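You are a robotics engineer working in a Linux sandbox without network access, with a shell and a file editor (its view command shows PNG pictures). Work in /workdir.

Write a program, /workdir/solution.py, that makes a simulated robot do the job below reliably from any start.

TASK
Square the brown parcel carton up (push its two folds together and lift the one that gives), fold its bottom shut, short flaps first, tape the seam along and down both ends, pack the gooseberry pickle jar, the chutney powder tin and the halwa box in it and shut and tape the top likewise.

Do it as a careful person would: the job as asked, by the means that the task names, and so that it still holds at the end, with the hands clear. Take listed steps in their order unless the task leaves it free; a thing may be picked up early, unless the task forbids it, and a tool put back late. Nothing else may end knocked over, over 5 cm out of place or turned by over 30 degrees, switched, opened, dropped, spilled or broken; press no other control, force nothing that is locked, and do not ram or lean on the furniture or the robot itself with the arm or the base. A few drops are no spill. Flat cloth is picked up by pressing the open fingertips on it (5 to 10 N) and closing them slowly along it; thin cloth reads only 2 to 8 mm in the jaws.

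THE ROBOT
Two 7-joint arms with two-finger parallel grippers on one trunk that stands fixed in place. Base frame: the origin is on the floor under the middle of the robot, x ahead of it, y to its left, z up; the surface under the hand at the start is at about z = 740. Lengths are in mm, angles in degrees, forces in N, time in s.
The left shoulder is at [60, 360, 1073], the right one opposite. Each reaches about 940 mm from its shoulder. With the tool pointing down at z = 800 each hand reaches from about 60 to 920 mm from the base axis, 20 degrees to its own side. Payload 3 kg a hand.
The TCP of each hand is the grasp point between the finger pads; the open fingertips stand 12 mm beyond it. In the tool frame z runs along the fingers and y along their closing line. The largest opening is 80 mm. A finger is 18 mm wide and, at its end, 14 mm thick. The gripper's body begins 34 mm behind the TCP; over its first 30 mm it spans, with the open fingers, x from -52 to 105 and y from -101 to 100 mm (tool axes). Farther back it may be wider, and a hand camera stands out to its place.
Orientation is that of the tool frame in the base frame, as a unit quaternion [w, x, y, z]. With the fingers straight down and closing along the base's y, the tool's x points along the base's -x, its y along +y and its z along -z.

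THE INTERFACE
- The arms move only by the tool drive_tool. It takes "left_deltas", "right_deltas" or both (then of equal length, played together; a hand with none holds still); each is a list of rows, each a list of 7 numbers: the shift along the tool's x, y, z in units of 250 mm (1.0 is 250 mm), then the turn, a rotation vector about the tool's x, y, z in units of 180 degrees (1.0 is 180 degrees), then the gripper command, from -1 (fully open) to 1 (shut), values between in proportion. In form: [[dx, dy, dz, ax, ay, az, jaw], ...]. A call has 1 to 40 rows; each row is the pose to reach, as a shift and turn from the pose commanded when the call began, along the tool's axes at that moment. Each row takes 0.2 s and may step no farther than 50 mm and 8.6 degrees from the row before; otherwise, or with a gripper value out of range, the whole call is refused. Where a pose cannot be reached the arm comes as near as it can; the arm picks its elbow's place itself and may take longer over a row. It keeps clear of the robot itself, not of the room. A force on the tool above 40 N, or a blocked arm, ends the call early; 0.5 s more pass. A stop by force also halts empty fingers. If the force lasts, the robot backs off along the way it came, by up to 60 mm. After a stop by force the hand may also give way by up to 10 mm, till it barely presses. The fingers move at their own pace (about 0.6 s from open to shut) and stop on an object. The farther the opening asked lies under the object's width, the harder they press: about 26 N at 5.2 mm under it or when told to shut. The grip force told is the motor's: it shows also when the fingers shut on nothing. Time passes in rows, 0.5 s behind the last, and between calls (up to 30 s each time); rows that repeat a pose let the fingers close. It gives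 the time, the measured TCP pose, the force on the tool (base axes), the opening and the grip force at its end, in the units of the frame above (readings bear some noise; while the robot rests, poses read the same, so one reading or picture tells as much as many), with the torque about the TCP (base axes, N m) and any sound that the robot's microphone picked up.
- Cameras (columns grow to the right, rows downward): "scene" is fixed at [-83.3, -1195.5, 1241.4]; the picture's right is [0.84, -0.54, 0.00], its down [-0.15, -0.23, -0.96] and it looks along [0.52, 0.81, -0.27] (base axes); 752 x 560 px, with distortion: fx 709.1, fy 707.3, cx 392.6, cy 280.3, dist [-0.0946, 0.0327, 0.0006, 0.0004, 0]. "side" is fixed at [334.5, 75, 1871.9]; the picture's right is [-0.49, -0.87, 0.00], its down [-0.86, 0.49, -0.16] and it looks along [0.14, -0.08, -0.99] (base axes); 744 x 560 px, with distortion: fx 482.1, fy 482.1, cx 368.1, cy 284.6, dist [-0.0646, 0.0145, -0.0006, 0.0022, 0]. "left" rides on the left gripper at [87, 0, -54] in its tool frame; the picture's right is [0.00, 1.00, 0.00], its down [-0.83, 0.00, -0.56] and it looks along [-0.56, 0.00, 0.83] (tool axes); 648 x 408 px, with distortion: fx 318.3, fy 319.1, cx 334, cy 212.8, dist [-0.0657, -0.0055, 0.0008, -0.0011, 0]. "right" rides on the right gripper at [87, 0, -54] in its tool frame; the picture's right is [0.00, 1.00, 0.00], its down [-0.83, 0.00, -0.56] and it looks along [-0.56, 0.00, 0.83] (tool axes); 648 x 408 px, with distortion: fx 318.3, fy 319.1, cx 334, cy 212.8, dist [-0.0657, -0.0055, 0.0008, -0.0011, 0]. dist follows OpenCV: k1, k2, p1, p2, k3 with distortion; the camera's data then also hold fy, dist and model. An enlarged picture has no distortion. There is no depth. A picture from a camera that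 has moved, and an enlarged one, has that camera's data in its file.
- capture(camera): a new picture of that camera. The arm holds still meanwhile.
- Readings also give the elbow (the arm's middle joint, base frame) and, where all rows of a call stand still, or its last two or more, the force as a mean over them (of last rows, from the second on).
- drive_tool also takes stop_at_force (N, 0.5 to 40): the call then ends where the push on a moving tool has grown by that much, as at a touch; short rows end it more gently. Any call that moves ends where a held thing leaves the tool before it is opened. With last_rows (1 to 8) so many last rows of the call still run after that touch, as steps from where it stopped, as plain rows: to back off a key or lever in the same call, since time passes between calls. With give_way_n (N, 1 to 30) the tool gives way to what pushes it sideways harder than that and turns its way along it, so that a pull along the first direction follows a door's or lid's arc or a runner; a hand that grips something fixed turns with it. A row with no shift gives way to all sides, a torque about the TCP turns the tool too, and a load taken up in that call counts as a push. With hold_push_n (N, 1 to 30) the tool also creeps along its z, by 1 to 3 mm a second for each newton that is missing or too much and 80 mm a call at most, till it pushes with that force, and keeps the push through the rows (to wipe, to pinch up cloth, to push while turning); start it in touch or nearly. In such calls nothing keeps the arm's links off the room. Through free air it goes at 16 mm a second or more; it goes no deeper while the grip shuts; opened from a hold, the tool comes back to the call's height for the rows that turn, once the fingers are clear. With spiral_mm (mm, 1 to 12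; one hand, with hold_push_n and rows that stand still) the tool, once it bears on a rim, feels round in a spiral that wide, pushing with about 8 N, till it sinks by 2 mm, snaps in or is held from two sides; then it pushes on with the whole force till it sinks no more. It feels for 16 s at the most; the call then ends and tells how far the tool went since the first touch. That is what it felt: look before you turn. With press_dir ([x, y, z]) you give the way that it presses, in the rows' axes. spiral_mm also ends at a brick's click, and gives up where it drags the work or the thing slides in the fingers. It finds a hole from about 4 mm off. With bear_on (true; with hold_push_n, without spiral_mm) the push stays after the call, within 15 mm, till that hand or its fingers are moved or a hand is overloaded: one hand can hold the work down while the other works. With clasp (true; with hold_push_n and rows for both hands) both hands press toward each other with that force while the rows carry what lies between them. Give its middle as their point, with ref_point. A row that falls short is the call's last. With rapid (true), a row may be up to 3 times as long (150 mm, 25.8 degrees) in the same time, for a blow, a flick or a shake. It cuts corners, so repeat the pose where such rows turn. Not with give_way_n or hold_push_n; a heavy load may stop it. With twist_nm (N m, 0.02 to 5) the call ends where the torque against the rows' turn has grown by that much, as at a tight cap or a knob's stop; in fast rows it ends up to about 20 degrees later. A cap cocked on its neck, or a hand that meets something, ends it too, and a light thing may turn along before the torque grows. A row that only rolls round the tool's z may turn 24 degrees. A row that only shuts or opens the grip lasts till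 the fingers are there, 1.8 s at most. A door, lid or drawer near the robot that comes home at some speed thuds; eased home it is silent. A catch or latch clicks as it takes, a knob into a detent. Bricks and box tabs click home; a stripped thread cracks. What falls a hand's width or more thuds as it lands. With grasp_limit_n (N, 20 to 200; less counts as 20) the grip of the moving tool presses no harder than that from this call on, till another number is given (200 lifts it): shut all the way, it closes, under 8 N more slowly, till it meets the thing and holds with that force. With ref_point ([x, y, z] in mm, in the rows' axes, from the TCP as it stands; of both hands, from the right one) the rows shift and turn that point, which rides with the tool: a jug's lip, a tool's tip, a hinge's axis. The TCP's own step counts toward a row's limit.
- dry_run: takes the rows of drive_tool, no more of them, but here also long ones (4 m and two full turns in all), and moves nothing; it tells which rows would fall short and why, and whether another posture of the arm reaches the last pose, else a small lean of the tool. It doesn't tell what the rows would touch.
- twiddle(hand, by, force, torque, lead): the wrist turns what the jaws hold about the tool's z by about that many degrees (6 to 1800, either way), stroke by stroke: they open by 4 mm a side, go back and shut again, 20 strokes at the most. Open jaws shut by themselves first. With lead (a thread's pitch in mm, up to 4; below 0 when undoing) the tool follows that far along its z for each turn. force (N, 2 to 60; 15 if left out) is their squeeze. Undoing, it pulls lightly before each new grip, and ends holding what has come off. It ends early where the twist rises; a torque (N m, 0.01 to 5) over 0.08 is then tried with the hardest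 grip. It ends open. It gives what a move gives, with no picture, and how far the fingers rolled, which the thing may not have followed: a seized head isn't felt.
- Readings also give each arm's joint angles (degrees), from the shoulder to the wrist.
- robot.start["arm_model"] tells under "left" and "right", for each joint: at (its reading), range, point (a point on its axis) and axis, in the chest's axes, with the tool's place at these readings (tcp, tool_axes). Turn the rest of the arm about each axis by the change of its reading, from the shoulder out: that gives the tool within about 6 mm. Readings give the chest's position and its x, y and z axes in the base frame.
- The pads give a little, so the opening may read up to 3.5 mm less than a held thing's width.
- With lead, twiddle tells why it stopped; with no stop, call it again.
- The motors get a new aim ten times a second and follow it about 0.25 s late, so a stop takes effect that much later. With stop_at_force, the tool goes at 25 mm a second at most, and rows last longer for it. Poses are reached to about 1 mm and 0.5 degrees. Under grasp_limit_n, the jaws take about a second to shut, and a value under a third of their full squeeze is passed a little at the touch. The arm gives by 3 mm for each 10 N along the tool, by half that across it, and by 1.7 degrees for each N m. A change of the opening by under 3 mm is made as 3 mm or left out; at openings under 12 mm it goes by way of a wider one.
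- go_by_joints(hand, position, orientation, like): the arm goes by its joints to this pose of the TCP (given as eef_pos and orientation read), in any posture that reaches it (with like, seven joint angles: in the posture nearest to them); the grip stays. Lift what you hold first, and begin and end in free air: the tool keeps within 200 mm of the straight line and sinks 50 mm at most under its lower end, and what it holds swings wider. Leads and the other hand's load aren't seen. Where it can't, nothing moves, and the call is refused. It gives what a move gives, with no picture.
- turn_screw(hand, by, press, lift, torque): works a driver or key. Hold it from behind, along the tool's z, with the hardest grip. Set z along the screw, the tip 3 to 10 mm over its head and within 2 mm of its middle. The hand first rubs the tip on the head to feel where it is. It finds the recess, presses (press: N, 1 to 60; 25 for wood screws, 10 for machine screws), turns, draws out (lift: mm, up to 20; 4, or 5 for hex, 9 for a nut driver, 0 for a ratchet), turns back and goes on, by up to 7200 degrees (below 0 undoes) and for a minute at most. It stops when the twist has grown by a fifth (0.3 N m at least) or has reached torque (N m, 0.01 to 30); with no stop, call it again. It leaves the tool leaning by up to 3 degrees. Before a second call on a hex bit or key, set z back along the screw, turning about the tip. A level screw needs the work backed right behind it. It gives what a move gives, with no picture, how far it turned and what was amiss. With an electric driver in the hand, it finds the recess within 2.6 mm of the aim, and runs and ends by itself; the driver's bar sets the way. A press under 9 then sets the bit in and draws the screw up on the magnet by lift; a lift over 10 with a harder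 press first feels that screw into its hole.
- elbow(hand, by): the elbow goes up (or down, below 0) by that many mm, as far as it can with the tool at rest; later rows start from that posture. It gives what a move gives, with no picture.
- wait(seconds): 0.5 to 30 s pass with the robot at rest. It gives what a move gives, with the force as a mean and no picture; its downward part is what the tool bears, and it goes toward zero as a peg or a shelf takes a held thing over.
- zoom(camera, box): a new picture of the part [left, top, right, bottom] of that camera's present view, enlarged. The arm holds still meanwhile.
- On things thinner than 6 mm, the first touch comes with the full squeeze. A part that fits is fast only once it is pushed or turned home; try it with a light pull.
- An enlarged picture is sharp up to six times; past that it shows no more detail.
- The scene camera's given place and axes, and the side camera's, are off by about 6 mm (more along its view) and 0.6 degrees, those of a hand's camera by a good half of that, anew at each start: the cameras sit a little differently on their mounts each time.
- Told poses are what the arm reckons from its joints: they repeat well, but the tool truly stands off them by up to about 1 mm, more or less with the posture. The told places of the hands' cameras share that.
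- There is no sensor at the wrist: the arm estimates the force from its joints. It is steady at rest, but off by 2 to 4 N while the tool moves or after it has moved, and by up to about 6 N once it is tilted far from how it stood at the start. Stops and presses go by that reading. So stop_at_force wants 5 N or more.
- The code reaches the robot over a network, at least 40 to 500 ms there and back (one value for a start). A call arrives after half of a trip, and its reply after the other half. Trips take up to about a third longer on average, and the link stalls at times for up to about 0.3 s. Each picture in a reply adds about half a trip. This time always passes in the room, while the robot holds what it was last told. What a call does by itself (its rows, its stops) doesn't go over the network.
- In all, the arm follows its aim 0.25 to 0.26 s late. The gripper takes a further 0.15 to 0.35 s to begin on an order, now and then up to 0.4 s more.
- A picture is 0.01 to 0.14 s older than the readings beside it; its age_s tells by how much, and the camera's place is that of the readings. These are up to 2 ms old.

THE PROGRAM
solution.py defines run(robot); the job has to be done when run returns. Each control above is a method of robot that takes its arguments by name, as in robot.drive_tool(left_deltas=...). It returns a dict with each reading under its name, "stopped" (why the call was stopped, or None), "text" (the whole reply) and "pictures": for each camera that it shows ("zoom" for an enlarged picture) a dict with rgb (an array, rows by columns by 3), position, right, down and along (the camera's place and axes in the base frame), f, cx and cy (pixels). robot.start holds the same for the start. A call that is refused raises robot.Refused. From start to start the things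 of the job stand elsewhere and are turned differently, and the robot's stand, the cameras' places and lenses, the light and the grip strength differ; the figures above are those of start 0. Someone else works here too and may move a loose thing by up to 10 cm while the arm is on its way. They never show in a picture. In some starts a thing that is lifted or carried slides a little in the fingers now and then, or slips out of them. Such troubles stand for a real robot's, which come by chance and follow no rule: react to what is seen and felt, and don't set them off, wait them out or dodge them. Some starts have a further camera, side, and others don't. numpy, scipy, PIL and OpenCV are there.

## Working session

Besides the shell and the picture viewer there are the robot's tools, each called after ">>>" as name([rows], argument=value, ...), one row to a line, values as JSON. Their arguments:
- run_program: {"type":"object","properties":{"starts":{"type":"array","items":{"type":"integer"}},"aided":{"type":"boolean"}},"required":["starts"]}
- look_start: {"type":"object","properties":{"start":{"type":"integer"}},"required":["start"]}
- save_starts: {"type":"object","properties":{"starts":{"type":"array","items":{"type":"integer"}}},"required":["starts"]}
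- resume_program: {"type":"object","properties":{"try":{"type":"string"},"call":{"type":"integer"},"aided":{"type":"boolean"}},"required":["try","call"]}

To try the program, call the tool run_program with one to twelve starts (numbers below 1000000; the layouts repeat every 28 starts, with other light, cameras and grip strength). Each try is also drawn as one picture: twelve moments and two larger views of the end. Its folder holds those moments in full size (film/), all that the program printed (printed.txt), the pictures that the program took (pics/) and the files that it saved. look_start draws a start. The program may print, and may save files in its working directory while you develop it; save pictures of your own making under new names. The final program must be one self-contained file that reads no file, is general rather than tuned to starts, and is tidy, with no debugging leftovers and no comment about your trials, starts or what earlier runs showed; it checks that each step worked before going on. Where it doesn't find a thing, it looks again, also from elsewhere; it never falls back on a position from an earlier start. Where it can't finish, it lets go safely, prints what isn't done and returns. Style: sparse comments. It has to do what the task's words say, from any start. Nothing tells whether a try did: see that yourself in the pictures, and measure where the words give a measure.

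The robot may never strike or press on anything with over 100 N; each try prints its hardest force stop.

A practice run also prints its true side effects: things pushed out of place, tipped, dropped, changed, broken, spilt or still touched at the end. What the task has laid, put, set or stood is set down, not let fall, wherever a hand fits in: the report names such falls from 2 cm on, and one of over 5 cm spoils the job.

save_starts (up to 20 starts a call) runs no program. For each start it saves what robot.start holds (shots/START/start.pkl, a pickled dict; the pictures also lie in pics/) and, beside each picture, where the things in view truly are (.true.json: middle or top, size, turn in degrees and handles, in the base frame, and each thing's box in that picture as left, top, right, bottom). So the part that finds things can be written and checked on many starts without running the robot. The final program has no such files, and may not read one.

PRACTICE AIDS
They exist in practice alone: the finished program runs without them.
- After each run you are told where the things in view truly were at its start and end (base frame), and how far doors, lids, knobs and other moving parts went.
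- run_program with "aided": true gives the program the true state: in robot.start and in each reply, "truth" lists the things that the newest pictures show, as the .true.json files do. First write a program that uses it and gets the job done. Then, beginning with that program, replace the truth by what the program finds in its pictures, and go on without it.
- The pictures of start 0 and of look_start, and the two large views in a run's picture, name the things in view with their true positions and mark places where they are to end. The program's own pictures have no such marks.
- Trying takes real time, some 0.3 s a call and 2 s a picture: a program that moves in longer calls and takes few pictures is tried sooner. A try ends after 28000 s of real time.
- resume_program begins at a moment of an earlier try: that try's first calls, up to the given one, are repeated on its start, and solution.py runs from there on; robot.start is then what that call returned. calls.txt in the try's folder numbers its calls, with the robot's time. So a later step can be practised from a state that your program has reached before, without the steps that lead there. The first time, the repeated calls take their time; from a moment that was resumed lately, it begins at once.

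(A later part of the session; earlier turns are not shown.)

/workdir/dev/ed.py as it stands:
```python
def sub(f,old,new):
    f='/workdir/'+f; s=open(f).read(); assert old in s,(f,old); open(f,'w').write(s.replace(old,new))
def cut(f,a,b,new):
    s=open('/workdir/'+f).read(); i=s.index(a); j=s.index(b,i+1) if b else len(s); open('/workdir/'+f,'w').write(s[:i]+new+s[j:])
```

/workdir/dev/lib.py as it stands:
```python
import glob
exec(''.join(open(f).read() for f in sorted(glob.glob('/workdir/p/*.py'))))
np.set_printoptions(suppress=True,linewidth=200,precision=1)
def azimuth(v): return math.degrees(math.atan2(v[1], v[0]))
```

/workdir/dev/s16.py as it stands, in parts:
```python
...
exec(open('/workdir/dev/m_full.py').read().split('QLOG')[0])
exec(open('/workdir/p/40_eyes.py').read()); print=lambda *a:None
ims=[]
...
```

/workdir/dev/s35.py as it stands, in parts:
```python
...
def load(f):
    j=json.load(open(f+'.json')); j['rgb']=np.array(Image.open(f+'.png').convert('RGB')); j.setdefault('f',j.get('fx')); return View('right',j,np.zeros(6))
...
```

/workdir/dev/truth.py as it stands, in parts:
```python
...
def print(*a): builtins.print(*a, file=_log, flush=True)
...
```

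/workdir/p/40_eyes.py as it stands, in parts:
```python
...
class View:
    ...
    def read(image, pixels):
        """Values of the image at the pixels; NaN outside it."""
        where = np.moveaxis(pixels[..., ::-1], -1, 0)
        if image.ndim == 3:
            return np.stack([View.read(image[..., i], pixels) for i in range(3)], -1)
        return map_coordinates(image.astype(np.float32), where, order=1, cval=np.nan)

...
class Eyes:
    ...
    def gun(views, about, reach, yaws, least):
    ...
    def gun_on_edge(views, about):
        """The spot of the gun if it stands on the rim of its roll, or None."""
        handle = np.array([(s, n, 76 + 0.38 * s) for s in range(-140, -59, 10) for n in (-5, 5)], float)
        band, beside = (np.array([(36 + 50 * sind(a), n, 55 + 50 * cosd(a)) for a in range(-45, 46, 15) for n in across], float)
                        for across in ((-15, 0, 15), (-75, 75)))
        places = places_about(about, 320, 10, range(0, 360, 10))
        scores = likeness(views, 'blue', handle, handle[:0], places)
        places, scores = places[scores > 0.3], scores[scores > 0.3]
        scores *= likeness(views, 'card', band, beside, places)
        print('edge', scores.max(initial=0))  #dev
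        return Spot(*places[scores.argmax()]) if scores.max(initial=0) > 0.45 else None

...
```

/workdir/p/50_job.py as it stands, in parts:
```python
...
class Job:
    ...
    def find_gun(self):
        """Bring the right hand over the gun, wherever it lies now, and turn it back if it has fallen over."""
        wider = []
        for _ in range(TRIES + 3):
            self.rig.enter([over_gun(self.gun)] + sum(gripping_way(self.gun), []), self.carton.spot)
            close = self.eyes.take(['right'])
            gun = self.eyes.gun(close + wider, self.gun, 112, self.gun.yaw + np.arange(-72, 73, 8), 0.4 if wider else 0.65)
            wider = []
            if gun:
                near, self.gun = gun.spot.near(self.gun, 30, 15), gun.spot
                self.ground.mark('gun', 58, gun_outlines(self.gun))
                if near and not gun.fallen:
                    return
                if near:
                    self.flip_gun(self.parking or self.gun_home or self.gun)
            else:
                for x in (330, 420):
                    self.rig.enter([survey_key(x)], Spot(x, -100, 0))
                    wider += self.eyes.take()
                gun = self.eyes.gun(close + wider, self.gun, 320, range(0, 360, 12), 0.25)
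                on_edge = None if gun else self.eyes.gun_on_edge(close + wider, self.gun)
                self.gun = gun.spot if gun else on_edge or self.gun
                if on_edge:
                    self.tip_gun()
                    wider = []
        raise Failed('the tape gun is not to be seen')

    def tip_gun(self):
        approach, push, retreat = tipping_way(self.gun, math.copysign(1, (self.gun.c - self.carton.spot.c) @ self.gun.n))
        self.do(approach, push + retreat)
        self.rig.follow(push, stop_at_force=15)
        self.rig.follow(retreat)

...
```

```bash
cd /workdir && python3 - <<'E'
exec(open('dev/ed.py').read())
sub('p/50_job.py','''                gun = self.eyes.gun(close + wider, self.gun, 320, range(0, 360, 12), 0.25)
                on_edge = None if gun else self.eyes.gun_on_edge(close + wider, self.gun)
                self.gun = gun.spot if gun else on_edge or self.gun
                if on_edge:
                    self.tip_gun()
                    wider = []
''','''                on_edge = self.eyes.gun_on_edge(close + wider, self.gun)
                if on_edge:
                    self.gun, wider = on_edge, []
                    self.tip_gun()
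                elif gun := self.eyes.gun(close + wider, self.gun, 320, range(0, 360, 12), 0.25):
                    self.gun = gun.spot
''')
sub('p/40_eyes.py','scores.max(initial=0) > 0.45 else','scores.max(initial=0) > 0.5 else')
E
dev/mk.sh 1 0 "" "" dev/x_flip.py; cat dev/m_full.py | head -80; cat p/20_rig.py
```

```text
2095 lines

def freeze(o):
    if isinstance(o,dict): return {k:freeze(v) for k,v in o.items() if k!='pictures'}
    if isinstance(o,(list,tuple)): return type(o)(freeze(v) for v in o)
    if type(o).__name__ in ('Spot','Carton','Item','Arm','Ground','Hold'): return {'__c':type(o).__name__,'d':freeze(o.__dict__)}
    return o
def thaw(o):
    if isinstance(o,dict) and '__c' in o: x=object.__new__(globals()[o['__c']]); x.__dict__.update(thaw(o['d'])); return dataclasses.replace(x,short=(x.short,)*2,long=(x.long,)*2) if o['__c']=='Carton' and not isinstance(x.short,tuple) else x
    if isinstance(o,dict): return {k:thaw(v) for k,v in o.items()}
    if isinstance(o,(list,tuple)): return type(o)(thaw(v) for v in o)
    return o
QLOG=[]
class Proxy:
    def __init__(s,robot,n): s.r,s.n,s.start,s.Refused,s.T,s.t,s.shots=robot,n,robot.start,robot.Refused,{},0,[]; s.fresh={}
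    def __getattr__(s,name):
        def f(**k):
            s.n+=1
            try: r=getattr(s.r,name)(**k)
            except s.Refused as e: print(f'   #{s.n} REFUSED {name}: {e}',k.get('hand',''),V(*k.get('like',[])).round(),V(*k.get('position',[])).round()); raise
            s.t=r.get('t',s.t)
            if name in('drive_tool','go_by_joints'): QLOG.append((name,k,{a:b for a,b in r.items() if 'joint a' in a or 'eef' in a or 'orient' in a or a=='stopped'}))
            if name=='dry_run':
                if 'short' in r['text']: print(f'   #{s.n} dry',r['text'][:330].replace('\n',' '))
                return r
            if name=='capture':
                t=tdict(r.get('truth') or [])
                for nm,x in t.items():
                    if nm in s.T and 'centre' in x and not nm.startswith('carton ') and nm!='carton':
                        d=V(*x['centre'])-V(*s.T[nm]['centre'])
                        if np.linalg.norm(d)>8: print(f"   #{s.n} MOVED {nm[:10]} by{d} to{V(*x['centre'])} {x.get('foot_top_z')}")
                s.T.update(t); s.fresh.update(t)
                s.shots.append(dict(n=s.n,hand=k['camera'],pic=r['pictures'][k['camera']],truth=t))
            elif name!='wait':
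                s.fresh={}
                heard=' '.join(l for l in r['text'].split('\n') if l.startswith('heard'))
                if r['stopped'] or heard and VERBOSE is not None or VERBOSE or name=='go_by_joints':
                    rows=len(k.get('left_deltas') or k.get('right_deltas') or [])
                    print(f"   #{s.n} t{s.t:.0f} {name[:5]} {k.get('hand','')} {rows} L{V(*r['left_ft_force'])} {r['left_grip_width']:.0f} R{V(*r['right_ft_force'])} {r['right_grip_width']:.0f} {heard} {(r['stopped'] or '')[:90]}"+(f" q{V(*r[k['hand']+'_joint angles']).round()}" if 'hand' in k else ''))
            return r
        return f
def derr(a,b): d=a.c-b.c; return f'({d@b.e:.1f},{d@b.n:.1f},{wrap(a.yaw-b.yaw):.1f})'
def spy(job,px):
    eyes=job.eyes; fit,gun,item=eyes.fit_carton,eyes.gun,eyes.item
    def fit2(views,guess,*a,**k):
        c,q=fit(views,guess,*a,**k); o=f'  #{px.n} fit {cs(c)} q{q:.2f} from{derr(guess.spot,c.spot)}'
        try: t=true_carton(px.fresh,guess); o+=f' err{derr(c.spot,t.spot)} true th{t.angle:.0f} {"up" if t.standing else "ly"} {flaps(px.fresh)}'
        except Exception as e: pass
        px.shots[-1].setdefault('fits',[]).append(freeze((guess,c,q,len(views),dict(eyes.mounts)))); print(o); return c,q
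    def gun2(*a,**k):
        g=gun(*a,**k); x=px.fresh.get('blue tape gun')
        print(f'  #{px.n} gun',g and (sp(g.spot),g.fallen),x and g and derr(g.spot,Spot(*x['centre'][:2],x['yaw'])),x and x['centre']); return g
    def item2(views,name,*a,**k):
        i=item(views,name,*a,**k); x=px.fresh.get(name)
        print(f'  #{px.n} {name[:5]}',i and (sp(i.spot),i.top),x and i and (derr(i.spot,Spot(*x['centre'][:2],x['yaw'])),x['foot_top_z'][1]-740)); return i
    eyes.fit_carton,eyes.gun,eyes.item=fit2,gun2,item2
def run(robot):
    first=0; px=Proxy(robot,0); t0=time.time()
    if RESUME:
        st=pickle.load(open(RESUME,'rb')); first=st['step']; px.n=st['n']; px.start=dict(st['start'],**{k:v for k,v in robot.start.items() if k not in('arm_model',)})
    job=Job(px)
    if RESUME:
        d=thaw(st['job']); job.ground.__dict__.update(d.pop('ground').__dict__); job.__dict__.update(d); job.rig.__dict__.update(thaw(st['rig'])); job.eyes.mounts=st['mounts']
    spy(job,px)
    try:
        for i,(name,step,test) in enumerate(job.steps()):
            if i<first: continue
            pickle.dump(dict(step=i,n=px.n,start=freeze(px.start),mounts=job.eyes.mounts,job=freeze({k:v for k,v in job.__dict__.items() if k not in('rig','eyes','views')}),
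                             rig=freeze({k:getattr(job.rig,k) for k in('aim','load')})),open(f'state{i}.pkl','wb'))
            if i>LAST: break
            print(f'== {i} {name} #{px.n} t{px.t:.0f} real{time.time()-t0:.0f}'); job.perform(step,test)
            if i==0: print('  work',sp(job.work))
    except Exception as e: print(traceback.format_exc()[-700:])
    print(f'== end #{px.n} t{px.t:.0f} real{time.time()-t0:.0f}')
    pickle.dump(px.shots,open('shots2.pkl','wb')); pickle.dump(QLOG,open('qlog.pkl','wb'))
def peek(job,tag='',cams=('side',)):
    px=job.rig.robot; px.fresh={}
    for c in cams: px.capture(camera=c)
    try: t=true_carton(px.fresh,job.carton); o=f'{derr(t.spot,job.carton.spot)} th{t.angle:.0f} {flaps(px.fresh)}'
    except Exception: o='?'
    print(f'  #{px.n} {tag} {o} L{job.rig.force("left")} {job.rig.opening("left"):.0f} R{job.rig.force("right")} {job.rig.opening("right"):.0f}')


# ---------------------------------------------------------------- motion

class Blocked(Failed):
    """A move ended early."""


class Refused(Blocked):
    """A move was not begun."""


def key(left=None, right=None, step=45, turn=8):
    """One waypoint of a way; a hand without a pose holds still. step and turn set the speed."""
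    return {'left': left, 'right': right, 'step': step, 'turn': turn}


def pair(pose_of, step=45, turn=8):
    return key(pose_of(-1), pose_of(1), step, turn)


def jaws(pose, opening):
    return pose[0], pose[1], opening


def tracks(way):
    """The poses of each hand that the way uses, in step with each other and closely spaced."""
    poses = {h: [k[h] for k in way] for h in HANDS if any(k[h] for k in way)}
    for own in poses.values():
        for i, pose in enumerate(own):
            own[i] = pose or (own[i - 1] if i else next(p for p in own if p))
    out = {h: own[:1] for h, own in poses.items()}
    for i in range(1, len(way)):
        rows = max(row_count(own[i - 1], own[i], 50, 15) for own in poses.values())
        for h, own in poses.items():
            out[h] += between(own[i - 1], own[i], rows)
    return out


def unwound(turns):
    """The rotation vectors (in half turns), continued past a half turn without a jump."""
    out = turns[:1]
    for turn in turns[1:]:
        out.append(min((turn, turn - 2 * turn / (np.linalg.norm(turn) + 1e-9)), key=lambda t: np.linalg.norm(t - out[-1])))
    return out


def shortfall(text):
    """By how much, in mm, a reply says that poses are missed; a degree counts as 4 mm."""
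    return max((float(mm) + 4 * float(deg) for mm, deg in re.findall(r'short by ([\d.]+) mm and ([\d.]+)', text)), default=math.inf)


class Rig:
    """The robot, driven by hand poses in the base frame."""

    def __init__(self, robot, ground):
        self.robot, self.reply, self.ground = robot, robot.start, ground
        self.arms = {h: Arm(robot.start, h) for h in HANDS}
        self.aim = {h: jaws(self.pose(h), 80) for h in HANDS}
        self.load = dict.fromkeys(HANDS)
        self.heard = ''

    def pose(self, hand):
        w, x, y, z = self.reply[hand + '_orientation']
        return V(*self.reply[hand + '_eef_pos']), Rotation.from_quat([x, y, z, w]).as_matrix()

    def joints(self, hand):
        return V(*self.reply[hand + '_joint angles'])

    def opening(self, hand):
        return self.reply[hand + '_grip_width']

    def send(self, control, **arguments):
        try:
            self.reply = getattr(self.robot, control)(**arguments)
        except self.robot.Refused as refusal:
            raise Refused(str(refusal)) from None
        self.heard += ' '.join(line for line in self.reply['text'].split('\n') if line.startswith('heard'))

    def hears(self, sound, way, **options):
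        """Follow the way and tell whether the sound came meanwhile."""
        self.heard = ''
        self.follow(way, **options)
        return sound in self.heard

    def resume(self, hands):
        for h in hands:
            self.aim[h] = jaws(self.pose(h), self.aim[h][2])

    def follow(self, way, **options):
        """Drive along the way. Returns False if stop_at_force ended it."""
        rows = {h: [] for h in HANDS if any(k[h] for k in way)}
        at = {h: self.aim[h] for h in rows}
        for k in way:
            to = {h: (*k[h], at[h][2])[:3] if k[h] else at[h] for h in rows}
            count = max(row_count(at[h], to[h], k['step'], k['turn']) for h in rows)
            for h in rows:
                rows[h] += [jaws(pose, to[h][2]) for pose in between(at[h], to[h], count)]
            at = to
        total = max(map(len, rows.values()), default=0)
        return all(self.drive({h: own[i:i + 40] for h, own in rows.items()}, options) for i in range(0, total, 40))

    def deltas(self, rows):
        deltas = {}
        for h, own in rows.items():
            origin, axes, _ = self.aim[h]
            turns = unwound([rotvec(axes.T @ R) / math.pi for _, R, _ in own])
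            deltas[h + '_deltas'] = [[*(axes.T @ (p - origin) / 250).tolist(), *turn.tolist(), 1 - w / 40]
                                     for (p, _, w), turn in zip(own, turns)]
        return deltas

    def drive(self, rows, options):
        self.send('drive_tool', **self.deltas(rows), **options)
        self.aim.update({h: own[-1] for h, own in rows.items()})
        why, short = self.reply['stopped'], 'out of reach' in self.reply['text']
        missed = 'hold_push_n' not in options and any(np.linalg.norm(self.pose(h)[0] - self.aim[h][0]) > 20 for h in rows)
        if short or 'hold_push_n' in options:
            self.resume(rows)
        if missed or short and shortfall(self.reply['text']) > 20:
            why = why or 'a pose is out of reach'
        if not why:
            return True
        self.resume(rows)
        if 'stop_at_force' in options and 'limit' not in why and 'force' in why:
            return False
        for h in rows:
            if self.opening(h) < 10 or 'left the tool' in why and f'{h} hand' in why:
                self.load[h] = None
        raise Blocked(why)

    def solid(self, hand, q):
        body = self.arms[hand].body(q)
        if self.load[hand] is None:
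            return body
        return np.vstack([body, placed(self.load[hand], self.arms[hand].forward(q))])

    def room(self, hand, postures):
        """How near the arm's links come to the table and what stands on it."""
        links = np.vstack([self.arms[hand].body(q)[11:LINKS] for q in postures])
        return min(self.ground.clearance(links), (links[:, 2] - links[:, 3]).min() - TABLE - 20)

    def neutral(self, hand, pose):
        """The pose; or, at its place, one that lets an empty hand make a wide turn to it the right way round."""
        wide = self.load[hand] is None and np.linalg.norm(rotvec(self.aim[hand][1].T @ pose[1])) > 2
        return pose[0], DOWN if wide else pose[1]

    def postures(self, hand, track, afresh):
        """Ways for the arm to follow the track, best first: (worth, postures, whether it needs a change of posture)."""
        arm, now = self.arms[hand], self.joints(hand)
        lead, lead_margin = arm.follow(now, [self.pose(hand), self.neutral(hand, track[0]), track[0]])
        starts, middle = [(lead[-1], False)] * (lead_margin > 0 and not afresh), len(track) // 2
        seeds = V(0, 0, 20, 120, 0, 70, -20) + np.random.default_rng(1).normal(size=(24, 7)) * V(40, 35, 40, 20, 60, 25, 90)
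        for seed in seeds:
            q, margin = arm.solve(np.clip(seed, arm.low, arm.high), track[middle], relax=25, steps=40)
            if margin > 0:
                q, margin = arm.solve(arm.follow(q, track[middle::-1])[0][-1], track[0], relax=6)
                if margin > 0 and all(abs(q - other).max() > 12 for other, _ in starts):
                    starts.append((q, True))
        found = []
        for q, change in starts:
            qs, margin = arm.follow(q, track)
            effort = change * (6 + 0.01 * abs(q - now).sum()) + 0.02 * (abs(q[0]) + abs(q[2]))
            found.append((min(margin, self.room(hand, qs) / 3, 22) - effort, qs, change))
        return sorted(found, key=lambda f: -f[0])[:6]

    def plan(self, way, failed, afresh):
        """The changes of posture, by hand, that suit the way best, keep the arms apart and avoid the failed sets."""
        choices = {h: [(worth, qs[0], change, [self.solid(h, q) for q in qs]) for worth, qs, change in self.postures(h, track, afresh)]
                   for h, track in tracks(way).items()}

        def worth(chosen):
            own = [choice[0] for choice in chosen.values()]
            if len(own) > 1:
                apart = min(min(gap(a[:LINKS], b), gap(a, b[:LINKS])) for a, b in zip(chosen['left'][3], chosen['right'][3]))
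                own.append(min(apart - 25, 40) / 2)
            return min(own) + 0.1 * sum(own) - 30 * sum(all(abs(chosen[h][1] - q).max() < 10 for h, q in bad.items()) for bad in failed)

        sets = [dict(zip(choices, chosen)) for chosen in itertools.product(*choices.values())]
        if not sets:
            raise Blocked('no posture reaches the work')
        return {h: choice[1] for h, choice in max(sets, key=worth).items() if choice[2]}

    def make_way(self, hand, postures):
        """Move the other hand aside while the arm would come near it in these postures."""
        other, solids = HANDS[hand == 'left'], [self.solid(hand, q) for q in postures]
        for x, aside in ((420, 450), (380, 580), (300, 700)):
            p, R, _ = self.aim[other]
            if -SIDE[other] * p[1] < aside - 10 and min(gap(solid, self.solid(other, self.joints(other))) for solid in solids) < 60:
                self.follow([key(**{other: (V(x, -SIDE[other] * aside, max(p[2], TABLE + 400)), R)})])

    def change_posture(self, hand, posture):
        """Go to the posture by the joints, in legs along a route that stays high."""
        arm, now = self.arms[hand], self.joints(hand)
        posture = np.clip(posture, arm.low + 14, arm.high - 14)

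        def legs(via):
            return np.vstack([np.linspace(a, b, 2 + int(abs(b - a).max() / 15))[1:] for a, b in ((now, via), (via, posture))])

        def worth(via):
            moving = np.vstack([self.solid(hand, q)[LINKS - 3:] for q in legs(via)])
            room = min(self.ground.clearance(moving), (moving[:, 2] - moving[:, 3]).min() - TABLE - 130, moving[:, 0].min() - 180)
            return min(room, 60) - 0.1 * np.linalg.norm(via - middle)

        middle = (now + posture) / 2
        noise = np.random.default_rng(1).normal(size=(30, 7)) * V(20, 20, 20, 20, 30, 30, 10)
        route = legs(max(np.clip(np.vstack([middle, middle + noise]), arm.low + 18, arm.high - 18), key=worth))
        self.make_way(hand, route)
        while len(route):
            count = next(n for n in range(len(route), 0, -1) if n == 1 or arm.keeps_close(self.joints(hand), route[:n]))
            p, R = arm.forward(route[count - 1])[:2]
            x, y, z, w = Rotation.from_matrix(R).as_quat().tolist()
            self.send('go_by_joints', hand=hand, position=p.tolist(), orientation=[w, x, y, z], like=route[count - 1].tolist())
            self.resume([hand])
            if self.reply['stopped']:
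                raise Blocked(self.reply['stopped'])
            route = route[count:]

    def faults(self, lead, way, tolerance):
        """The sets of present postures at the way's start, by hand, in which the lead and the way cannot be followed."""
        track, start = tracks(lead + way), len(next(iter(tracks(lead + way[:1]).values())))
        postures = {h: self.arms[h].follow(self.joints(h), [self.pose(h)] + own)[0][1:] for h, own in track.items()}
        if len(track) == 1:
            self.make_way(*next(iter(postures.items())))
        chosen = np.unique(np.linspace(0, len(next(iter(track.values()))) - 1, 40).round().astype(int))
        text = self.rehearse({h: [own[i] for i in chosen] for h, own in track.items()})
        if shortfall(text) < tolerance:
            text = ''
        if 'other arm' in text:
            return [{h: postures[h][start - 1] for h in track}]
        return [{h: postures[h][start - 1]} for h in track if f'{h} hand would fall short' in text or self.room(h, postures[h]) < 5]

    def rehearse(self, rows):
        """What the robot says about the rows, or about as many of them as it takes."""
        try:
            return self.robot.dry_run(**self.deltas({h: [jaws(pose, 80) for pose in own] for h, own in rows.items()}))['text']
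        except self.robot.Refused:
            count = len(next(iter(rows.values()))) * 4 // 5
            return self.rehearse({h: own[:count] for h, own in rows.items()}) if count else ''

    def enter(self, way, spot, afresh=False):
        """Bring the hands to the way's start, in fit postures and by way of high poses on their own sides of the spot."""
        outer, failed = {}, []
        self.resume(HANDS)
        for h, ((p, R, *_), *_) in tracks(way).items():
            y = spot.c[1] - SIDE[h] * max(190, SIDE[h] * (spot.c[1] - p[1]))
            hanging = 0 if self.load[h] is None else -(self.load[h][:, :3] @ R[2] - self.load[h][:, 3]).min()
            outer[h] = V(np.clip(p[0], 350, 520), y, max(p[2], TABLE + max(350, 265 + hanging))), R
        way = [key(**outer), key(**{h: next(k[h] for k in way if k[h]) for h in outer})] + way
        for tolerance in (0, 0, 0, 8, 14, 20):
            for h, posture in self.plan(way, failed, afresh and not failed).items() if failed or afresh else ():
                try:
                    self.change_posture(h, posture)
                except Refused:
                    failed.append({h: posture})
            lead = [key(**{h: self.neutral(h, pose) for h, pose in outer.items()})]
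            faults = self.faults(lead, way, tolerance)
            if not faults:
                return self.follow(lead + way[:2])
            failed += faults
        raise Blocked('no posture suits the work')

    def withdraw(self):
        """Let go of everything but a load, back off, rise and uncross the arms."""
        self.resume(HANDS)
        loose, back, high = {}, {}, {}
        apart = unit((self.aim['right'][0] - self.aim['left'][0]) * V(1, 1, 0)) * all(p[2] < TABLE + 250 for p, _, _ in self.aim.values())
        for h, (p, R, _) in self.aim.items():
            empty = self.load[h] is None
            loose[h] = p + apart * SIDE[h] * 15 * empty, R, min(80, self.opening(h) + 14) * empty
            back[h] = loose[h][0] - R[:, 2] * 40 * empty * (p[2] < TABLE + 250), R
            high[h] = V(*back[h][0][:2], max(back[h][0][2], TABLE + (270 if empty else 420))), R
        way = [key(**loose, step=6)] * 3 + [key(**back, step=15), key(**high, step=30)]
        p, R = high['left']
        if p[1] < high['right'][0][1] + 150:
            way += [key((V(min(p[0], 330), y, p[2]), R)) for y in (p[1], 300)]
        for stretch in (way[:4], way[4:5], way[5:]):
            with contextlib.suppress(Blocked):
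                self.follow(stretch)
```

>>> run_program(starts=[130,125], aided=true)

```text
start 130: the program ran to its end; ended at 295 s after 202 calls; force stops 0; side effects: parcel gun on the floor; picture: runs/116_start130/film.png
truly, at the start (base frame, mm): brown parcel carton middle [540.0, -110.0, 742.0], turned -90.0 degrees; gooseberry pickle jar middle [552.0, 243.0, 782.0], turned -125.0 degrees; brown parcel carton inside top [495.0, -110.0, 813.0], turned -90.0 degrees; chutney powder tin middle [626.0, 192.0, 783.0], turned -125.0 degrees; halwa box middle [700.0, 141.0, 778.0], turned -125.0 degrees; brown parcel carton back top flap middle [626.0, -250.0, 751.0], turned to 0.0 degrees (shut 90.0, open 0.0); brown parcel carton back wall middle [540.0, -250.0, 751.0], turned to 178.0 degrees (shut 90.0, open 0.0); brown parcel carton front top flap middle [626.0, -110.0, 742.0], turned to 0.0 degrees (shut 90.0, open 0.0); brown parcel carton back bottom flap middle [454.0, -250.0, 751.0], turned to 0.0 degrees (shut 90.0, open 0.0); brown parcel carton left top flap middle [622.0, -80.0, 748.0], turned to 0.0 degrees (shut 90.0, open 0.0); food board middle [626.0, 192.0, 744.0], turned -125.0 degrees; brown parcel carton right bottom flap middle [458.0, -280.0, 744.0], turned to -0.0 degrees (shut 90.0, open 0.0); brown parcel carton left wall middle [540.0, -80.0, 748.0], turned to 2.0 degrees (shut 90.0, open 0.0); blue tape gun middle [570.0, -480.0, 769.0], turned 10.0 degrees; brown parcel carton front bottom flap middle [454.0, -110.0, 742.0], turned to 0.0 degrees (shut 90.0, open 0.0); brown parcel carton left bottom flap middle [458.0, -80.0, 748.0], turned to 0.0 degrees (shut 90.0, open 0.0)
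truly, at the end (base frame, mm): brown parcel carton middle [540.0, -110.0, 742.0], turned -90.0 degrees; gooseberry pickle jar middle [552.0, 243.0, 782.0], turned -125.0 degrees; brown parcel carton inside top [495.0, -110.0, 813.0], turned -90.0 degrees; chutney powder tin middle [626.0, 192.0, 783.0], turned -125.0 degrees; halwa box middle [700.0, 141.0, 778.0], turned -125.0 degrees; brown parcel carton right bottom flap middle [458.0, -280.0, 744.0], turned to -0.0 degrees (shut 90.0, open 0.0); brown parcel carton back bottom flap middle [454.0, -250.0, 751.0], turned to 0.0 degrees (shut 90.0, open 0.0)
truly, parts that move: brown parcel carton back top flap turns from 90 (shut) to 0 (open) degrees: 0 at the start, 0 to 0 on the way, 0 at the end; brown parcel carton back wall turns from 90 (shut) to 0 (open) degrees: 178 at the start, 178 to 178 on the way, 178 at the end; brown parcel carton front top flap turns from 90 (shut) to 0 (open) degrees: 0 at the start, 0 to 0 on the way, 0 at the end; brown parcel carton back bottom flap turns from 90 (shut) to 0 (open) degrees: 0 at the start, 0 to 0 on the way, 0 at the end; brown parcel carton left top flap turns from 90 (shut) to 0 (open) degrees: 0 at the start, 0 to 0 on the way, 0 at the end; brown parcel carton right bottom flap turns from 90 (shut) to 0 (open) degrees: -0 at the start, -0 to -0 on the way, -0 at the end; brown parcel carton left wall turns from 90 (shut) to 0 (open) degrees: 2 at the start, 2 to 2 on the way, 2 at the end; brown parcel carton front bottom flap turns from 90 (shut) to 0 (open) degrees: 0 at the start, 0 to 0 on the way, 0 at the end

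start 125: the program ran to its end; ended at 267 s after 228 calls; force stops 0; side effects: none; picture: runs/116_start125/film.png
truly, at the start (base frame, mm): brown parcel carton middle [657.0, -117.0, 742.0], turned -63.0 degrees; gooseberry pickle jar middle [521.0, 119.0, 782.0], turned -59.0 degrees; brown parcel carton inside top [617.0, -137.0, 813.0], turned -63.0 degrees; chutney powder tin middle [598.0, 165.0, 783.0], turned -59.0 degrees; halwa box middle [675.0, 211.0, 778.0], turned -59.0 degrees; brown parcel carton left bottom flap middle [570.0, -127.0, 748.0], turned to 0.0 degrees (shut 90.0, open 0.0); brown parcel carton front bottom flap middle [580.0, -156.0, 742.0], turned to 0.0 degrees (shut 90.0, open 0.0); brown parcel carton back bottom flap middle [643.0, -281.0, 751.0], turned to 0.0 degrees (shut 90.0, open 0.0); food board middle [598.0, 165.0, 744.0], turned -59.0 degrees; brown parcel carton left wall middle [643.0, -90.0, 748.0], turned to 2.0 degrees (shut 90.0, open 0.0); brown parcel carton right bottom flap middle [660.0, -306.0, 744.0], turned to -0.0 degrees (shut 90.0, open 0.0); brown parcel carton back wall middle [720.0, -242.0, 751.0], turned to 178.0 degrees (shut 90.0, open 0.0); brown parcel carton left top flap middle [717.0, -53.0, 748.0], turned to 0.0 degrees (shut 90.0, open 0.0); brown parcel carton front top flap middle [734.0, -79.0, 742.0], turned to 0.0 degrees (shut 90.0, open 0.0); blue tape gun middle [655.0, -458.0, 769.0], turned 7.0 degrees; brown parcel carton back top flap middle [797.0, -204.0, 751.0], turned to 0.0 degrees (shut 90.0, open 0.0)
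truly, at the end (base frame, mm): brown parcel carton middle [657.0, -117.0, 742.0], turned -63.0 degrees; gooseberry pickle jar middle [521.0, 119.0, 782.0], turned -59.0 degrees; brown parcel carton inside top [617.0, -137.0, 813.0], turned -63.0 degrees; chutney powder tin middle [598.0, 165.0, 783.0], turned -59.0 degrees; halwa box middle [675.0, 211.0, 778.0], turned -59.0 degrees; blue tape gun middle [586.0, -498.0, 817.0], turned -26.0 degrees
truly, parts that move: brown parcel carton left bottom flap turns from 90 (shut) to 0 (open) degrees: 0 at the start, 0 to 0 on the way, 0 at the end; brown parcel carton front bottom flap turns from 90 (shut) to 0 (open) degrees: 0 at the start, 0 to 0 on the way, 0 at the end; brown parcel carton back bottom flap turns from 90 (shut) to 0 (open) degrees: 0 at the start, 0 to 0 on the way, 0 at the end; brown parcel carton left wall turns from 90 (shut) to 0 (open) degrees: 2 at the start, 2 to 2 on the way, 2 at the end; brown parcel carton right bottom flap turns from 90 (shut) to 0 (open) degrees: -0 at the start, -0 to -0 on the way, -0 at the end; brown parcel carton back wall turns from 90 (shut) to 0 (open) degrees: 178 at the start, 178 to 178 on the way, 178 at the end; brown parcel carton left top flap turns from 90 (shut) to 0 (open) degrees: 0 at the start, 0 to 0 on the way, 0 at the end; brown parcel carton front top flap turns from 90 (shut) to 0 (open) degrees: 0 at the start, 0 to 0 on the way, 0 at the end
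```

```bash
cd /workdir && for s in 130 125; do echo ==== $s; grep -v "^gun \|fit \|^item" runs/116_start$s/log.txt | cut -c1-200 | sed -n 5,90p; done
```

```text
==== 130
  #12 chutn ('(548.7,238.0,-1.3)', np.int64(78)) ('(6.6,-89.7,123.7)', 78.0)
  work (490.0,-120.0,233.5)
== 1 push the carton open #17 t20 real23
  #21 gun ('(570.7,-481.7,9.5)', False) (0.3,-1.8,-0.5) [570.0, -480.0, 769.0]
EDGE (670.7,-541.7,0.0) -3.631574006007025
   #22 dry right hand would fall short: row 39 (row 39: joint 4, 7 at its end (1 is at the shoulder); short by 27.0 mm and 6.0 degrees; another posture of the arm reaches the last pose)
   #23 t32 go_by right 0 L[-0.2 -1.4 -0.3] 80 R[-2.1  0.3 -0.8] 60   q[-55.  16.  45. 120.  25.  30. -10.]
   #24 t34 go_by right 0 L[ 0.5 -0.3  0.5] 80 R[-0.9  1.4 -0.7] 60   q[-95.  43.  83. 134. -16.  49.  -1.]
   #25 t37 go_by right 0 L[ 1.3 -0.2 -1.2] 80 R[ 0.   0.9 -1.6] 60   q[-134.   72.  120.  147.  -58.   70.    9.]
Interrupted: a pose is out of reach
   #36 dry right hand would fall short: row 1, 2, 3, 4 (row 1: the arm would meet the robot's body; short by 350.0 mm and 66.0 degrees; another posture of the arm reaches the last pose)
   #37 t68 go_by right 0 L[ 0.  -0.6 -0.1] 80 R[ 0.3 -1.9 -1.7] 80   q[-114.   53.   68.  143. -122.   72.  -52.]
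   #38 t70 go_by right 0 L[-0.7 -0.3 -0.3] 80 R[ 1.3 -0.5 -2.6] 80   q[-78.  31.  73. 125. -92. 112. -60.]
   #39 t73 go_by right 0 L[ 0.1 -0.8 -0.8] 80 R[ 0.2 -0.9  0. ] 80   q[ -0. -29.  -1. 126.  -0.  83. -91.]
   #48 MOVED blue tape  by[-104.  -57.   18.] to[ 466. -537.  787.] [667.0, 906.0]
  #48 gun None None [466.0, -537.0, 787.0]
edge 0.9722222089767456
TIP (470.7,-541.7,10.0)
   #64 MOVED blue tape  by[  4. -72.   0.] to[ 470. -609.  787.] [669.0, 906.0]
  #64 tipped c[ 470. -609.  787.] yaw-8.0 z[669.0, 906.0]
  #68 gun None None [470.0, -609.0, 787.0]
edge 0.9462597230192149
TIP (470.7,-611.7,350.0)
   #84 MOVED blue tape  by[-18. -75.  -2.] to[ 452. -684.  785.] [663.0, 908.0]
  #84 tipped c[ 452. -684.  785.] yaw-13.0 z[663.0, 908.0]
  #88 gun None None [452.0, -684.0, 785.0]
edge 0.8228214794034281
TIP (470.7,-691.7,340.0)
   #102 t170 drive  37 L[-0.1 -1.1  0.4] 80 R[ 0.3  2.3 -0.1] 0 heard: thud, thud 
  #104 tipped 
  #108 gun None None None
edge 0.0
  #118 gun None None None
  #122 gun None None None
edge 0.0
  #132 gun None None None
  #136 gun None None None
edge 0.0
  #146 gun None None None
  #150 gun None None None
edge 0.0
  #160 gun None None None
  #164 gun None None None
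edge 0.0
  #174 gun None None None
  #178 gun None None None
edge 0.0
  #188 gun None None None
  #192 gun None None None
edge 0.0
  #202 gun None None None
Traceback (most recent call last):
  File "solution.py", line 2058, in run
    print(f'== {i} {name} #{px.n} t{px.t:.0f} real{time.time()-t0:.0f}'); job.perform(step,test)
                                                                          ~~~~~~~~~~~^^^^^^^^^^^
  File "solution.py", line 1570, in perform
    self.attempt(action)
    ~~~~~~~~~~~~^^^^^^^^
  File "solution.py", line 1577, in attempt
    action()
    ~~~~~~^^
  File "solution.py", line 2111, in experiment
    self.find_gun(); self.gun_home=self.gun
    ~~~~~~~~~~~~~^^
  File "solution.py", line 1731, in find_gun
    raise Failed('the tape gun is not to be seen')
<run_path>.Failed: the tape gun is not to be seen

== end #202 t294 real286
==== 125
  #12 chutn ('(597.8,164.2,-9.5)', np.int64(78)) ('(0.6,-0.5,49.5)', 78.0)
  work (570.0,-140.0,227.0)
== 1 push the carton open #17 t18 real22
  #21 gun ('(653.4,-459.0,6.4)', False) (-1.7,-0.8,-0.6) [655.0, -458.0, 769.0]
EDGE (753.4,-519.0,0.0) -22.807909504901218
   #22 dry right hand would fall short: row 39 (row 39: joint 2, 5 at its end (1 is at the shoulder); short by 7.0 mm and 2.0 degrees; another posture of the arm reaches the last pose)
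   #23 t27 go_by right 0 L[-1.4  0.4 -0.8] 80 R[1.8 1.7 0.5] 60   q[ 17. -25. -34. 144. -10.  39. -16.]
   #24 dry right hand would fall short: row 39 (row 39: joint 2, 5 at its end (1 is at the shoulder); short by 8.0 mm and 2.0 degrees; another posture of the arm reaches the last pose)
   #26 t35 go_by right 0 L[-0.5  0.1 -2.9] 80 R[ 0.6 -0.3 -0.6] 60   q[-37.  18.  67. 122. -43. 105.   5.]
   #27 t36 go_by right 0 L[-1.1  1.6 -1.2] 80 R[ 1.1  0.1 -0.6] 60   q[-45.  22.  80. 119. -47. 113.   7.]
   #28 t39 go_by right 0 L[-0.5  1.8 -2.5] 80 R[0.2 0.4 0.7] 60   q[-89.  50. 102. 131. -58.  87.  16.]
   #29 t40 go_by right 0 L[-0.8 -0.6 -1.1] 80 R[ 1.   1.1 -0.4] 60   q[-118.   66.  114.  139.  -63.   67.   20.]
   #30 dry right hand would fall short: row 39 (row 39: joint 2, 5 at its end (1 is at the shoulder); short by 7.0 mm and 2.0 degrees; another posture of the arm reaches the last pose)
   #31 t42 go_by right 0 L[-0.7  1.4 -1.6] 80 R[-0.8  1.5  2.1] 60   q[-131.   45.  119.  141.  -44.   51.    8.]
   #32 dry right hand would fall short: row 39 (row 39: joint 2, 5 at its end (1 is at the shoulder); short by 8.0 mm and 2.0 degrees; another posture of the arm reaches the last pose)
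   #33 t47 go_by right 0 L[ 0.7  0.  -1.9] 80 R[-0.4  0.5 -0.7] 60   q[-22.  31.  11. 118.  49.  28. -25.]
   #34 t48 go_by right 0 L[-0.5  2.2 -1.9] 80 R[-0.2  0.9 -0.6] 60   q[ -9.  29.  -2. 115.  60.  25. -29.]
   #35 t50 go_by right 0 L[ 1.3  0.8 -0.3] 80 R[ 0.7  1.2 -0.3] 60   q[ 25.  31. -41. 124.  56.  35. -39.]
   #36 t53 go_by right 0 L[-0.2  1.9 -1.7] 80 R[ 1.8 -0.6 -0.6] 60   q[  98.   40. -123.  140.   54.   58.  -61.]
   #37 dry right hand would fall short: row 39 (row 39: joint 5, 7 at its end (1 is at the shoulder); short by 8.0 mm and 2.0 degrees; another posture of the arm reaches the last pose)
   #38 t56 go_by right 0 L[ 0.9  1.3 -2. ] 80 R[1.  1.5 0.7] 60   q[ 62.   6. -94. 136.  -5.  49. -51.]
   #39 t59 go_by right 0 L[ 0.6  0.5 -0.9] 80 R[ 0.   0.6 -0.3] 60   q[ 17. -26. -34. 144. -10.  40. -16.]
   #40 dry right hand would fall short: row 39 (row 39: joint 2, 5 at its end (1 is at the shoulder); short by 8.0 mm and 2.0 degrees; another posture of the arm reaches the last pose)
   #43 t64 drive  11 L[-0.5  2.3 -0.1] 80 R[1.7 0.  4.9] 60  stopped in row 10 (right hand): the force on the tool changed by as much as was asked; the
   #46 MOVED blue tape  by[ 12. -12.   0.] to[ 667. -470.  769.] [740.0, 798.0]
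  #46 dropped c[ 667. -470.  769.] yaw17.0 z[740.0, 798.0]
  #50 gun ('(665.8,-470.2,15.6)', False) (-1.2,0.2,-1.4) [667.0, -470.0, 769.0]
  #51 found c[ 667. -470.  769.] yaw17.0 z[740.0, 798.0]
EDGE (753.4,-519.0,0.0) 8.142795454234161
   #60 MOVED blue tape  by[-105.   -9.    0.] to[ 562. -479.  769.] [740.0, 798.0]
  #60 dropped c[ 562. -479.  769.] yaw-6.0 z[740.0, 798.0]
  #64 gun None None [562.0, -479.0, 769.0]
edge 0.38347615916479877
  #74 gun ('(561.0,-478.6,352.3)', False) (-1.0,0.3,-1.7) [562.0, -479.0, 769.0]
  #78 gun ('(560.1,-479.4,353.4)', False) (-1.8,-0.6,-0.6) [562.0, -479.0, 769.0]
  #79 found c[ 562. -479.  769.] yaw-6.0 z[740.0, 798.0]
EDGE (753.4,-539.0,0.0) 1.42272347355118
   #88 MOVED blue tape  by[ 24. -19.  48.] to[ 586. -498.  817.] [694.0, 940.0]
  #88 dropped c[ 586. -498.  817.] yaw-26.0 z[694.0, 940.0]
  #92 gun None None [586.0, -498.0, 817.0]
edge 0.3842988891311675
  #102 gun None None [586.0, -498.0, 817.0]
  #106 gun None None [586.0, -498.0, 817.0]
edge 0.38762364967932805
  #116 gun None None [586.0, -498.0, 817.0]
  #120 gun None None [586.0, -498.0, 817.0]
edge 0.38077894323047684
  #130 gun None None [586.0, -498.0, 817.0]
  #134 gun None None [586.0, -498.0, 817.0]
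edge 0.3917808300379622
  #144 gun None None [586.0, -498.0, 817.0]
  #148 gun None None [586.0, -498.0, 817.0]
edge 0.37377770068402094
  #158 gun None None [586.0, -498.0, 817.0]
  #162 gun None None [586.0, -498.0, 817.0]
edge 0.3948877049350127
  #172 gun None None [586.0, -498.0, 817.0]
  #176 gun None None [586.0, -498.0, 817.0]
edge 0.37626408114934407
  #186 gun None None [586.0, -498.0, 817.0]
  #190 gun None None [586.0, -498.0, 817.0]
edge 0.3925060114089845
  #200 gun None None [586.0, -498.0, 817.0]
  #204 gun None None [586.0, -498.0, 817.0]
edge 0.38905559283227037
  #214 gun None None [586.0, -498.0, 817.0]
  #218 gun None None [586.0, -498.0, 817.0]
edge 0.38758226671259166
  #228 gun None None [586.0, -498.0, 817.0]
:
  File "solution.py", line 2058, in run
    print(f'== {i} {name} #{px.n} t{px.t:.0f} real{time.time()-t0:.0f}'); job.perform(step,test)
                                                                          ~~~~~~~~~~~^^^^^^^^^^^
  File "solution.py", line 1570, in perform
    self.attempt(action)
    ~~~~~~~~~~~~^^^^^^^^
  File "solution.py", line 1577, in attempt
    action()
    ~~~~~~^^
  File "solution.py", line 2116, in experiment
    gpeek(self,'dropped'); self.find_gun(); gpeek(self,'found')
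                           ~~~~~~~~~~~~~^^
  File "solution.py", line 1731, in find_gun
    raise Failed('the tape gun is not to be seen')
<run_path>.Failed: the tape gun is not to be seen
```

View /workdir/runs/116_start130/film.png

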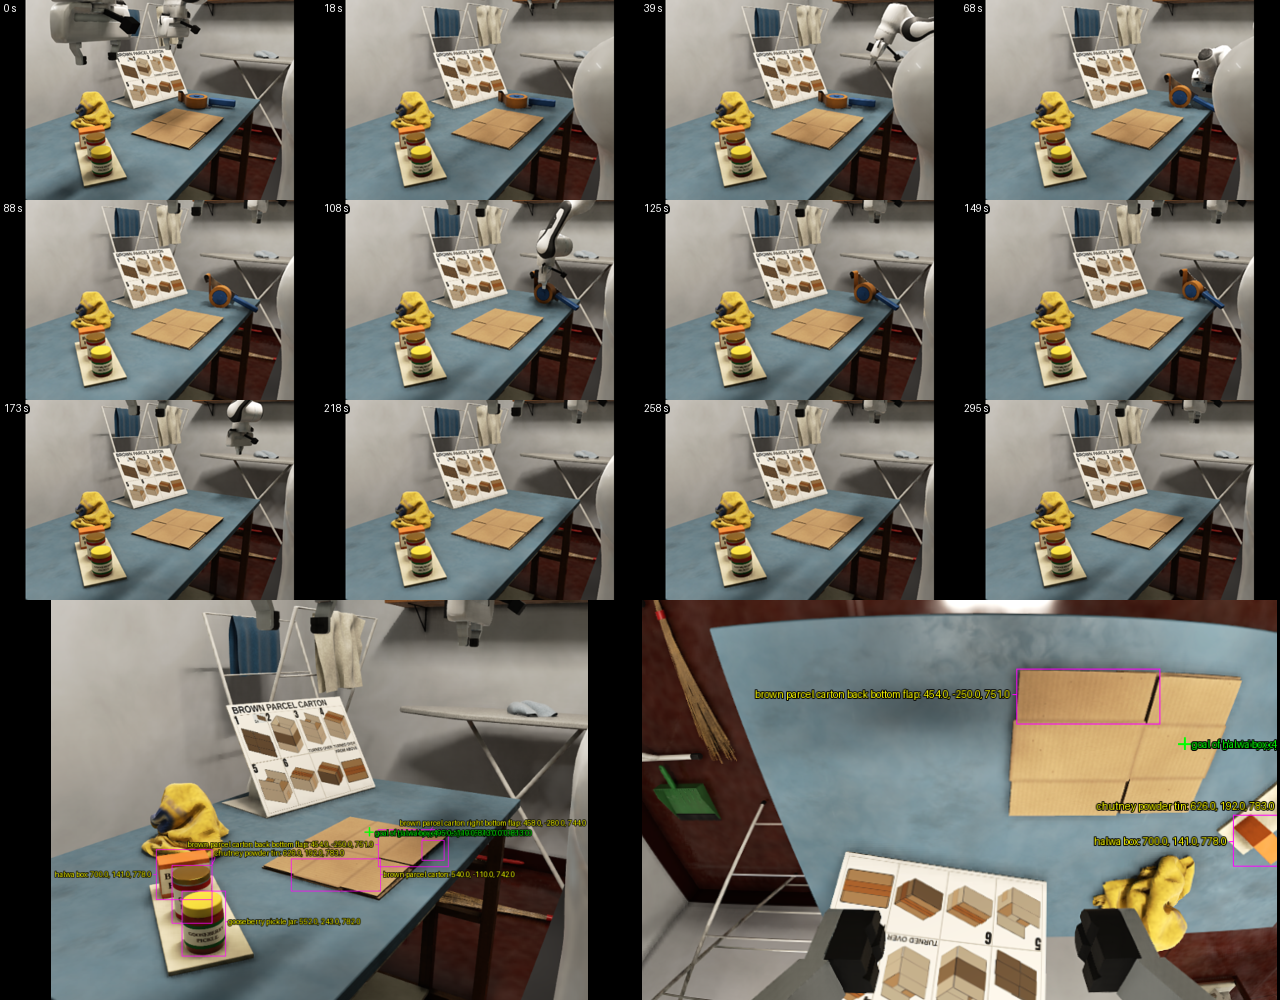

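```bash
cd /workdir && export OMP_NUM_THREADS=1 && cat > dev/s39.py <<'E'
exec(open('/workdir/dev/lib.py').read())
import pickle,sys
from PIL import Image
A=sys.argv[1:]; M=Image.new('RGB',(1296,408*((len(A)+1)//2)))
for i,a in enumerate(A):
    d,n=a.split(':'); S=pickle.load(open('runs/'+d+'/shots2.pkl','rb')); s=[x for x in S if x['n']==int(n)][0]
    im=Image.fromarray(s['pic']['rgb'].astype(np.uint8))
    if im.size[0]>700:
        x=s['truth']['blue tape gun']; l,t,r,b=x['box']; cx,cy=(l+r)/2,(t+b)/2; im=im.crop((cx-108,cy-68,cx+108,cy+68)).resize((648,408),Image.LANCZOS)
    M.paste(im,(648*(i%2),408*(i//2)))
M.save('view/a.png')
E
python3 - <<'E'
import pickle
S=pickle.load(open('/workdir/runs/116_start125/shots2.pkl','rb'))
print([ (s['n'],s['hand']) for s in S][:30]); print([s['truth'].get('blue tape gun') for s in S if s['n']==88])
E
grep -n "GUN\b\|class Hold" -A12 p/30_poses.py p/00_base.py p/10_arm.py p/15_ground.py | head -90
```

```text
[(3, 'left'), (4, 'right'), (7, 'left'), (8, 'right'), (11, 'left'), (12, 'right'), (16, 'left'), (17, 'right'), (21, 'right'), (46, 'scene'), (50, 'right'), (51, 'scene'), (60, 'scene'), (64, 'right'), (68, 'left'), (69, 'right'), (73, 'left'), (74, 'right'), (78, 'right'), (79, 'scene'), (88, 'scene'), (92, 'right'), (96, 'left'), (97, 'right'), (101, 'left'), (102, 'right'), (106, 'right'), (110, 'left'), (111, 'right'), (115, 'left')]
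[{'name': 'blue tape gun', 'centre': [586.0, -498.0, 817.0], 'size': [307.0, 125.0, 58.0], 'yaw': -26.0, 'tilt': 90, 'foot_top_z': [694.0, 940.0], 'handles': [[517.0, -464.0, 873.0]]}]
p/30_poses.py:68:class Hold:
p/30_poses.py-69-    """How the gun sits in the hand: the fingers' tilt against the roll's axis, and the roller's place along and above them."""
p/30_poses.py-70-    tilt: float = 18.4
p/30_poses.py-71-    along: float = 173.0
p/30_poses.py-72-    above: float = 0.0
p/30_poses.py-73-
p/30_poses.py-74-    @property
p/30_poses.py-75-    def tool(self):
p/30_poses.py-76-        return frame(V(sind(self.tilt), 0, -cosd(self.tilt)), -X)
p/30_poses.py-77-
p/30_poses.py-78-    @property
p/30_poses.py-79-    def roller(self):
p/30_poses.py-80-        return V(self.along, -33, self.above)
--
p/10_arm.py:11:GUN = np.array([(-68, 28, 22, 55), (-118, -8, 38, 30), (-164, -33, 53, 20), (72, 0, -24, 16), (105, 0, -34, 16)], float)
p/10_arm.py-12-ITEM = np.array([(0, 0, 35, 36)], float)
p/10_arm.py-13-
p/10_arm.py-14-
p/10_arm.py-15-def placed(solid, pose):
p/10_arm.py-16-    return np.column_stack([solid[:, :3] @ pose[1].T + pose[0], solid[:, 3]])
p/10_arm.py-17-
p/10_arm.py-18-
p/10_arm.py-19-def gap(a, b):
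p/10_arm.py-20-    return float((np.linalg.norm(a[:, None, :3] - b[None, :, :3], axis=2) - a[:, None, 3] - b[None, :, 3]).min())
p/10_arm.py-21-
p/10_arm.py-22-
p/10_arm.py-23-class Arm:
```

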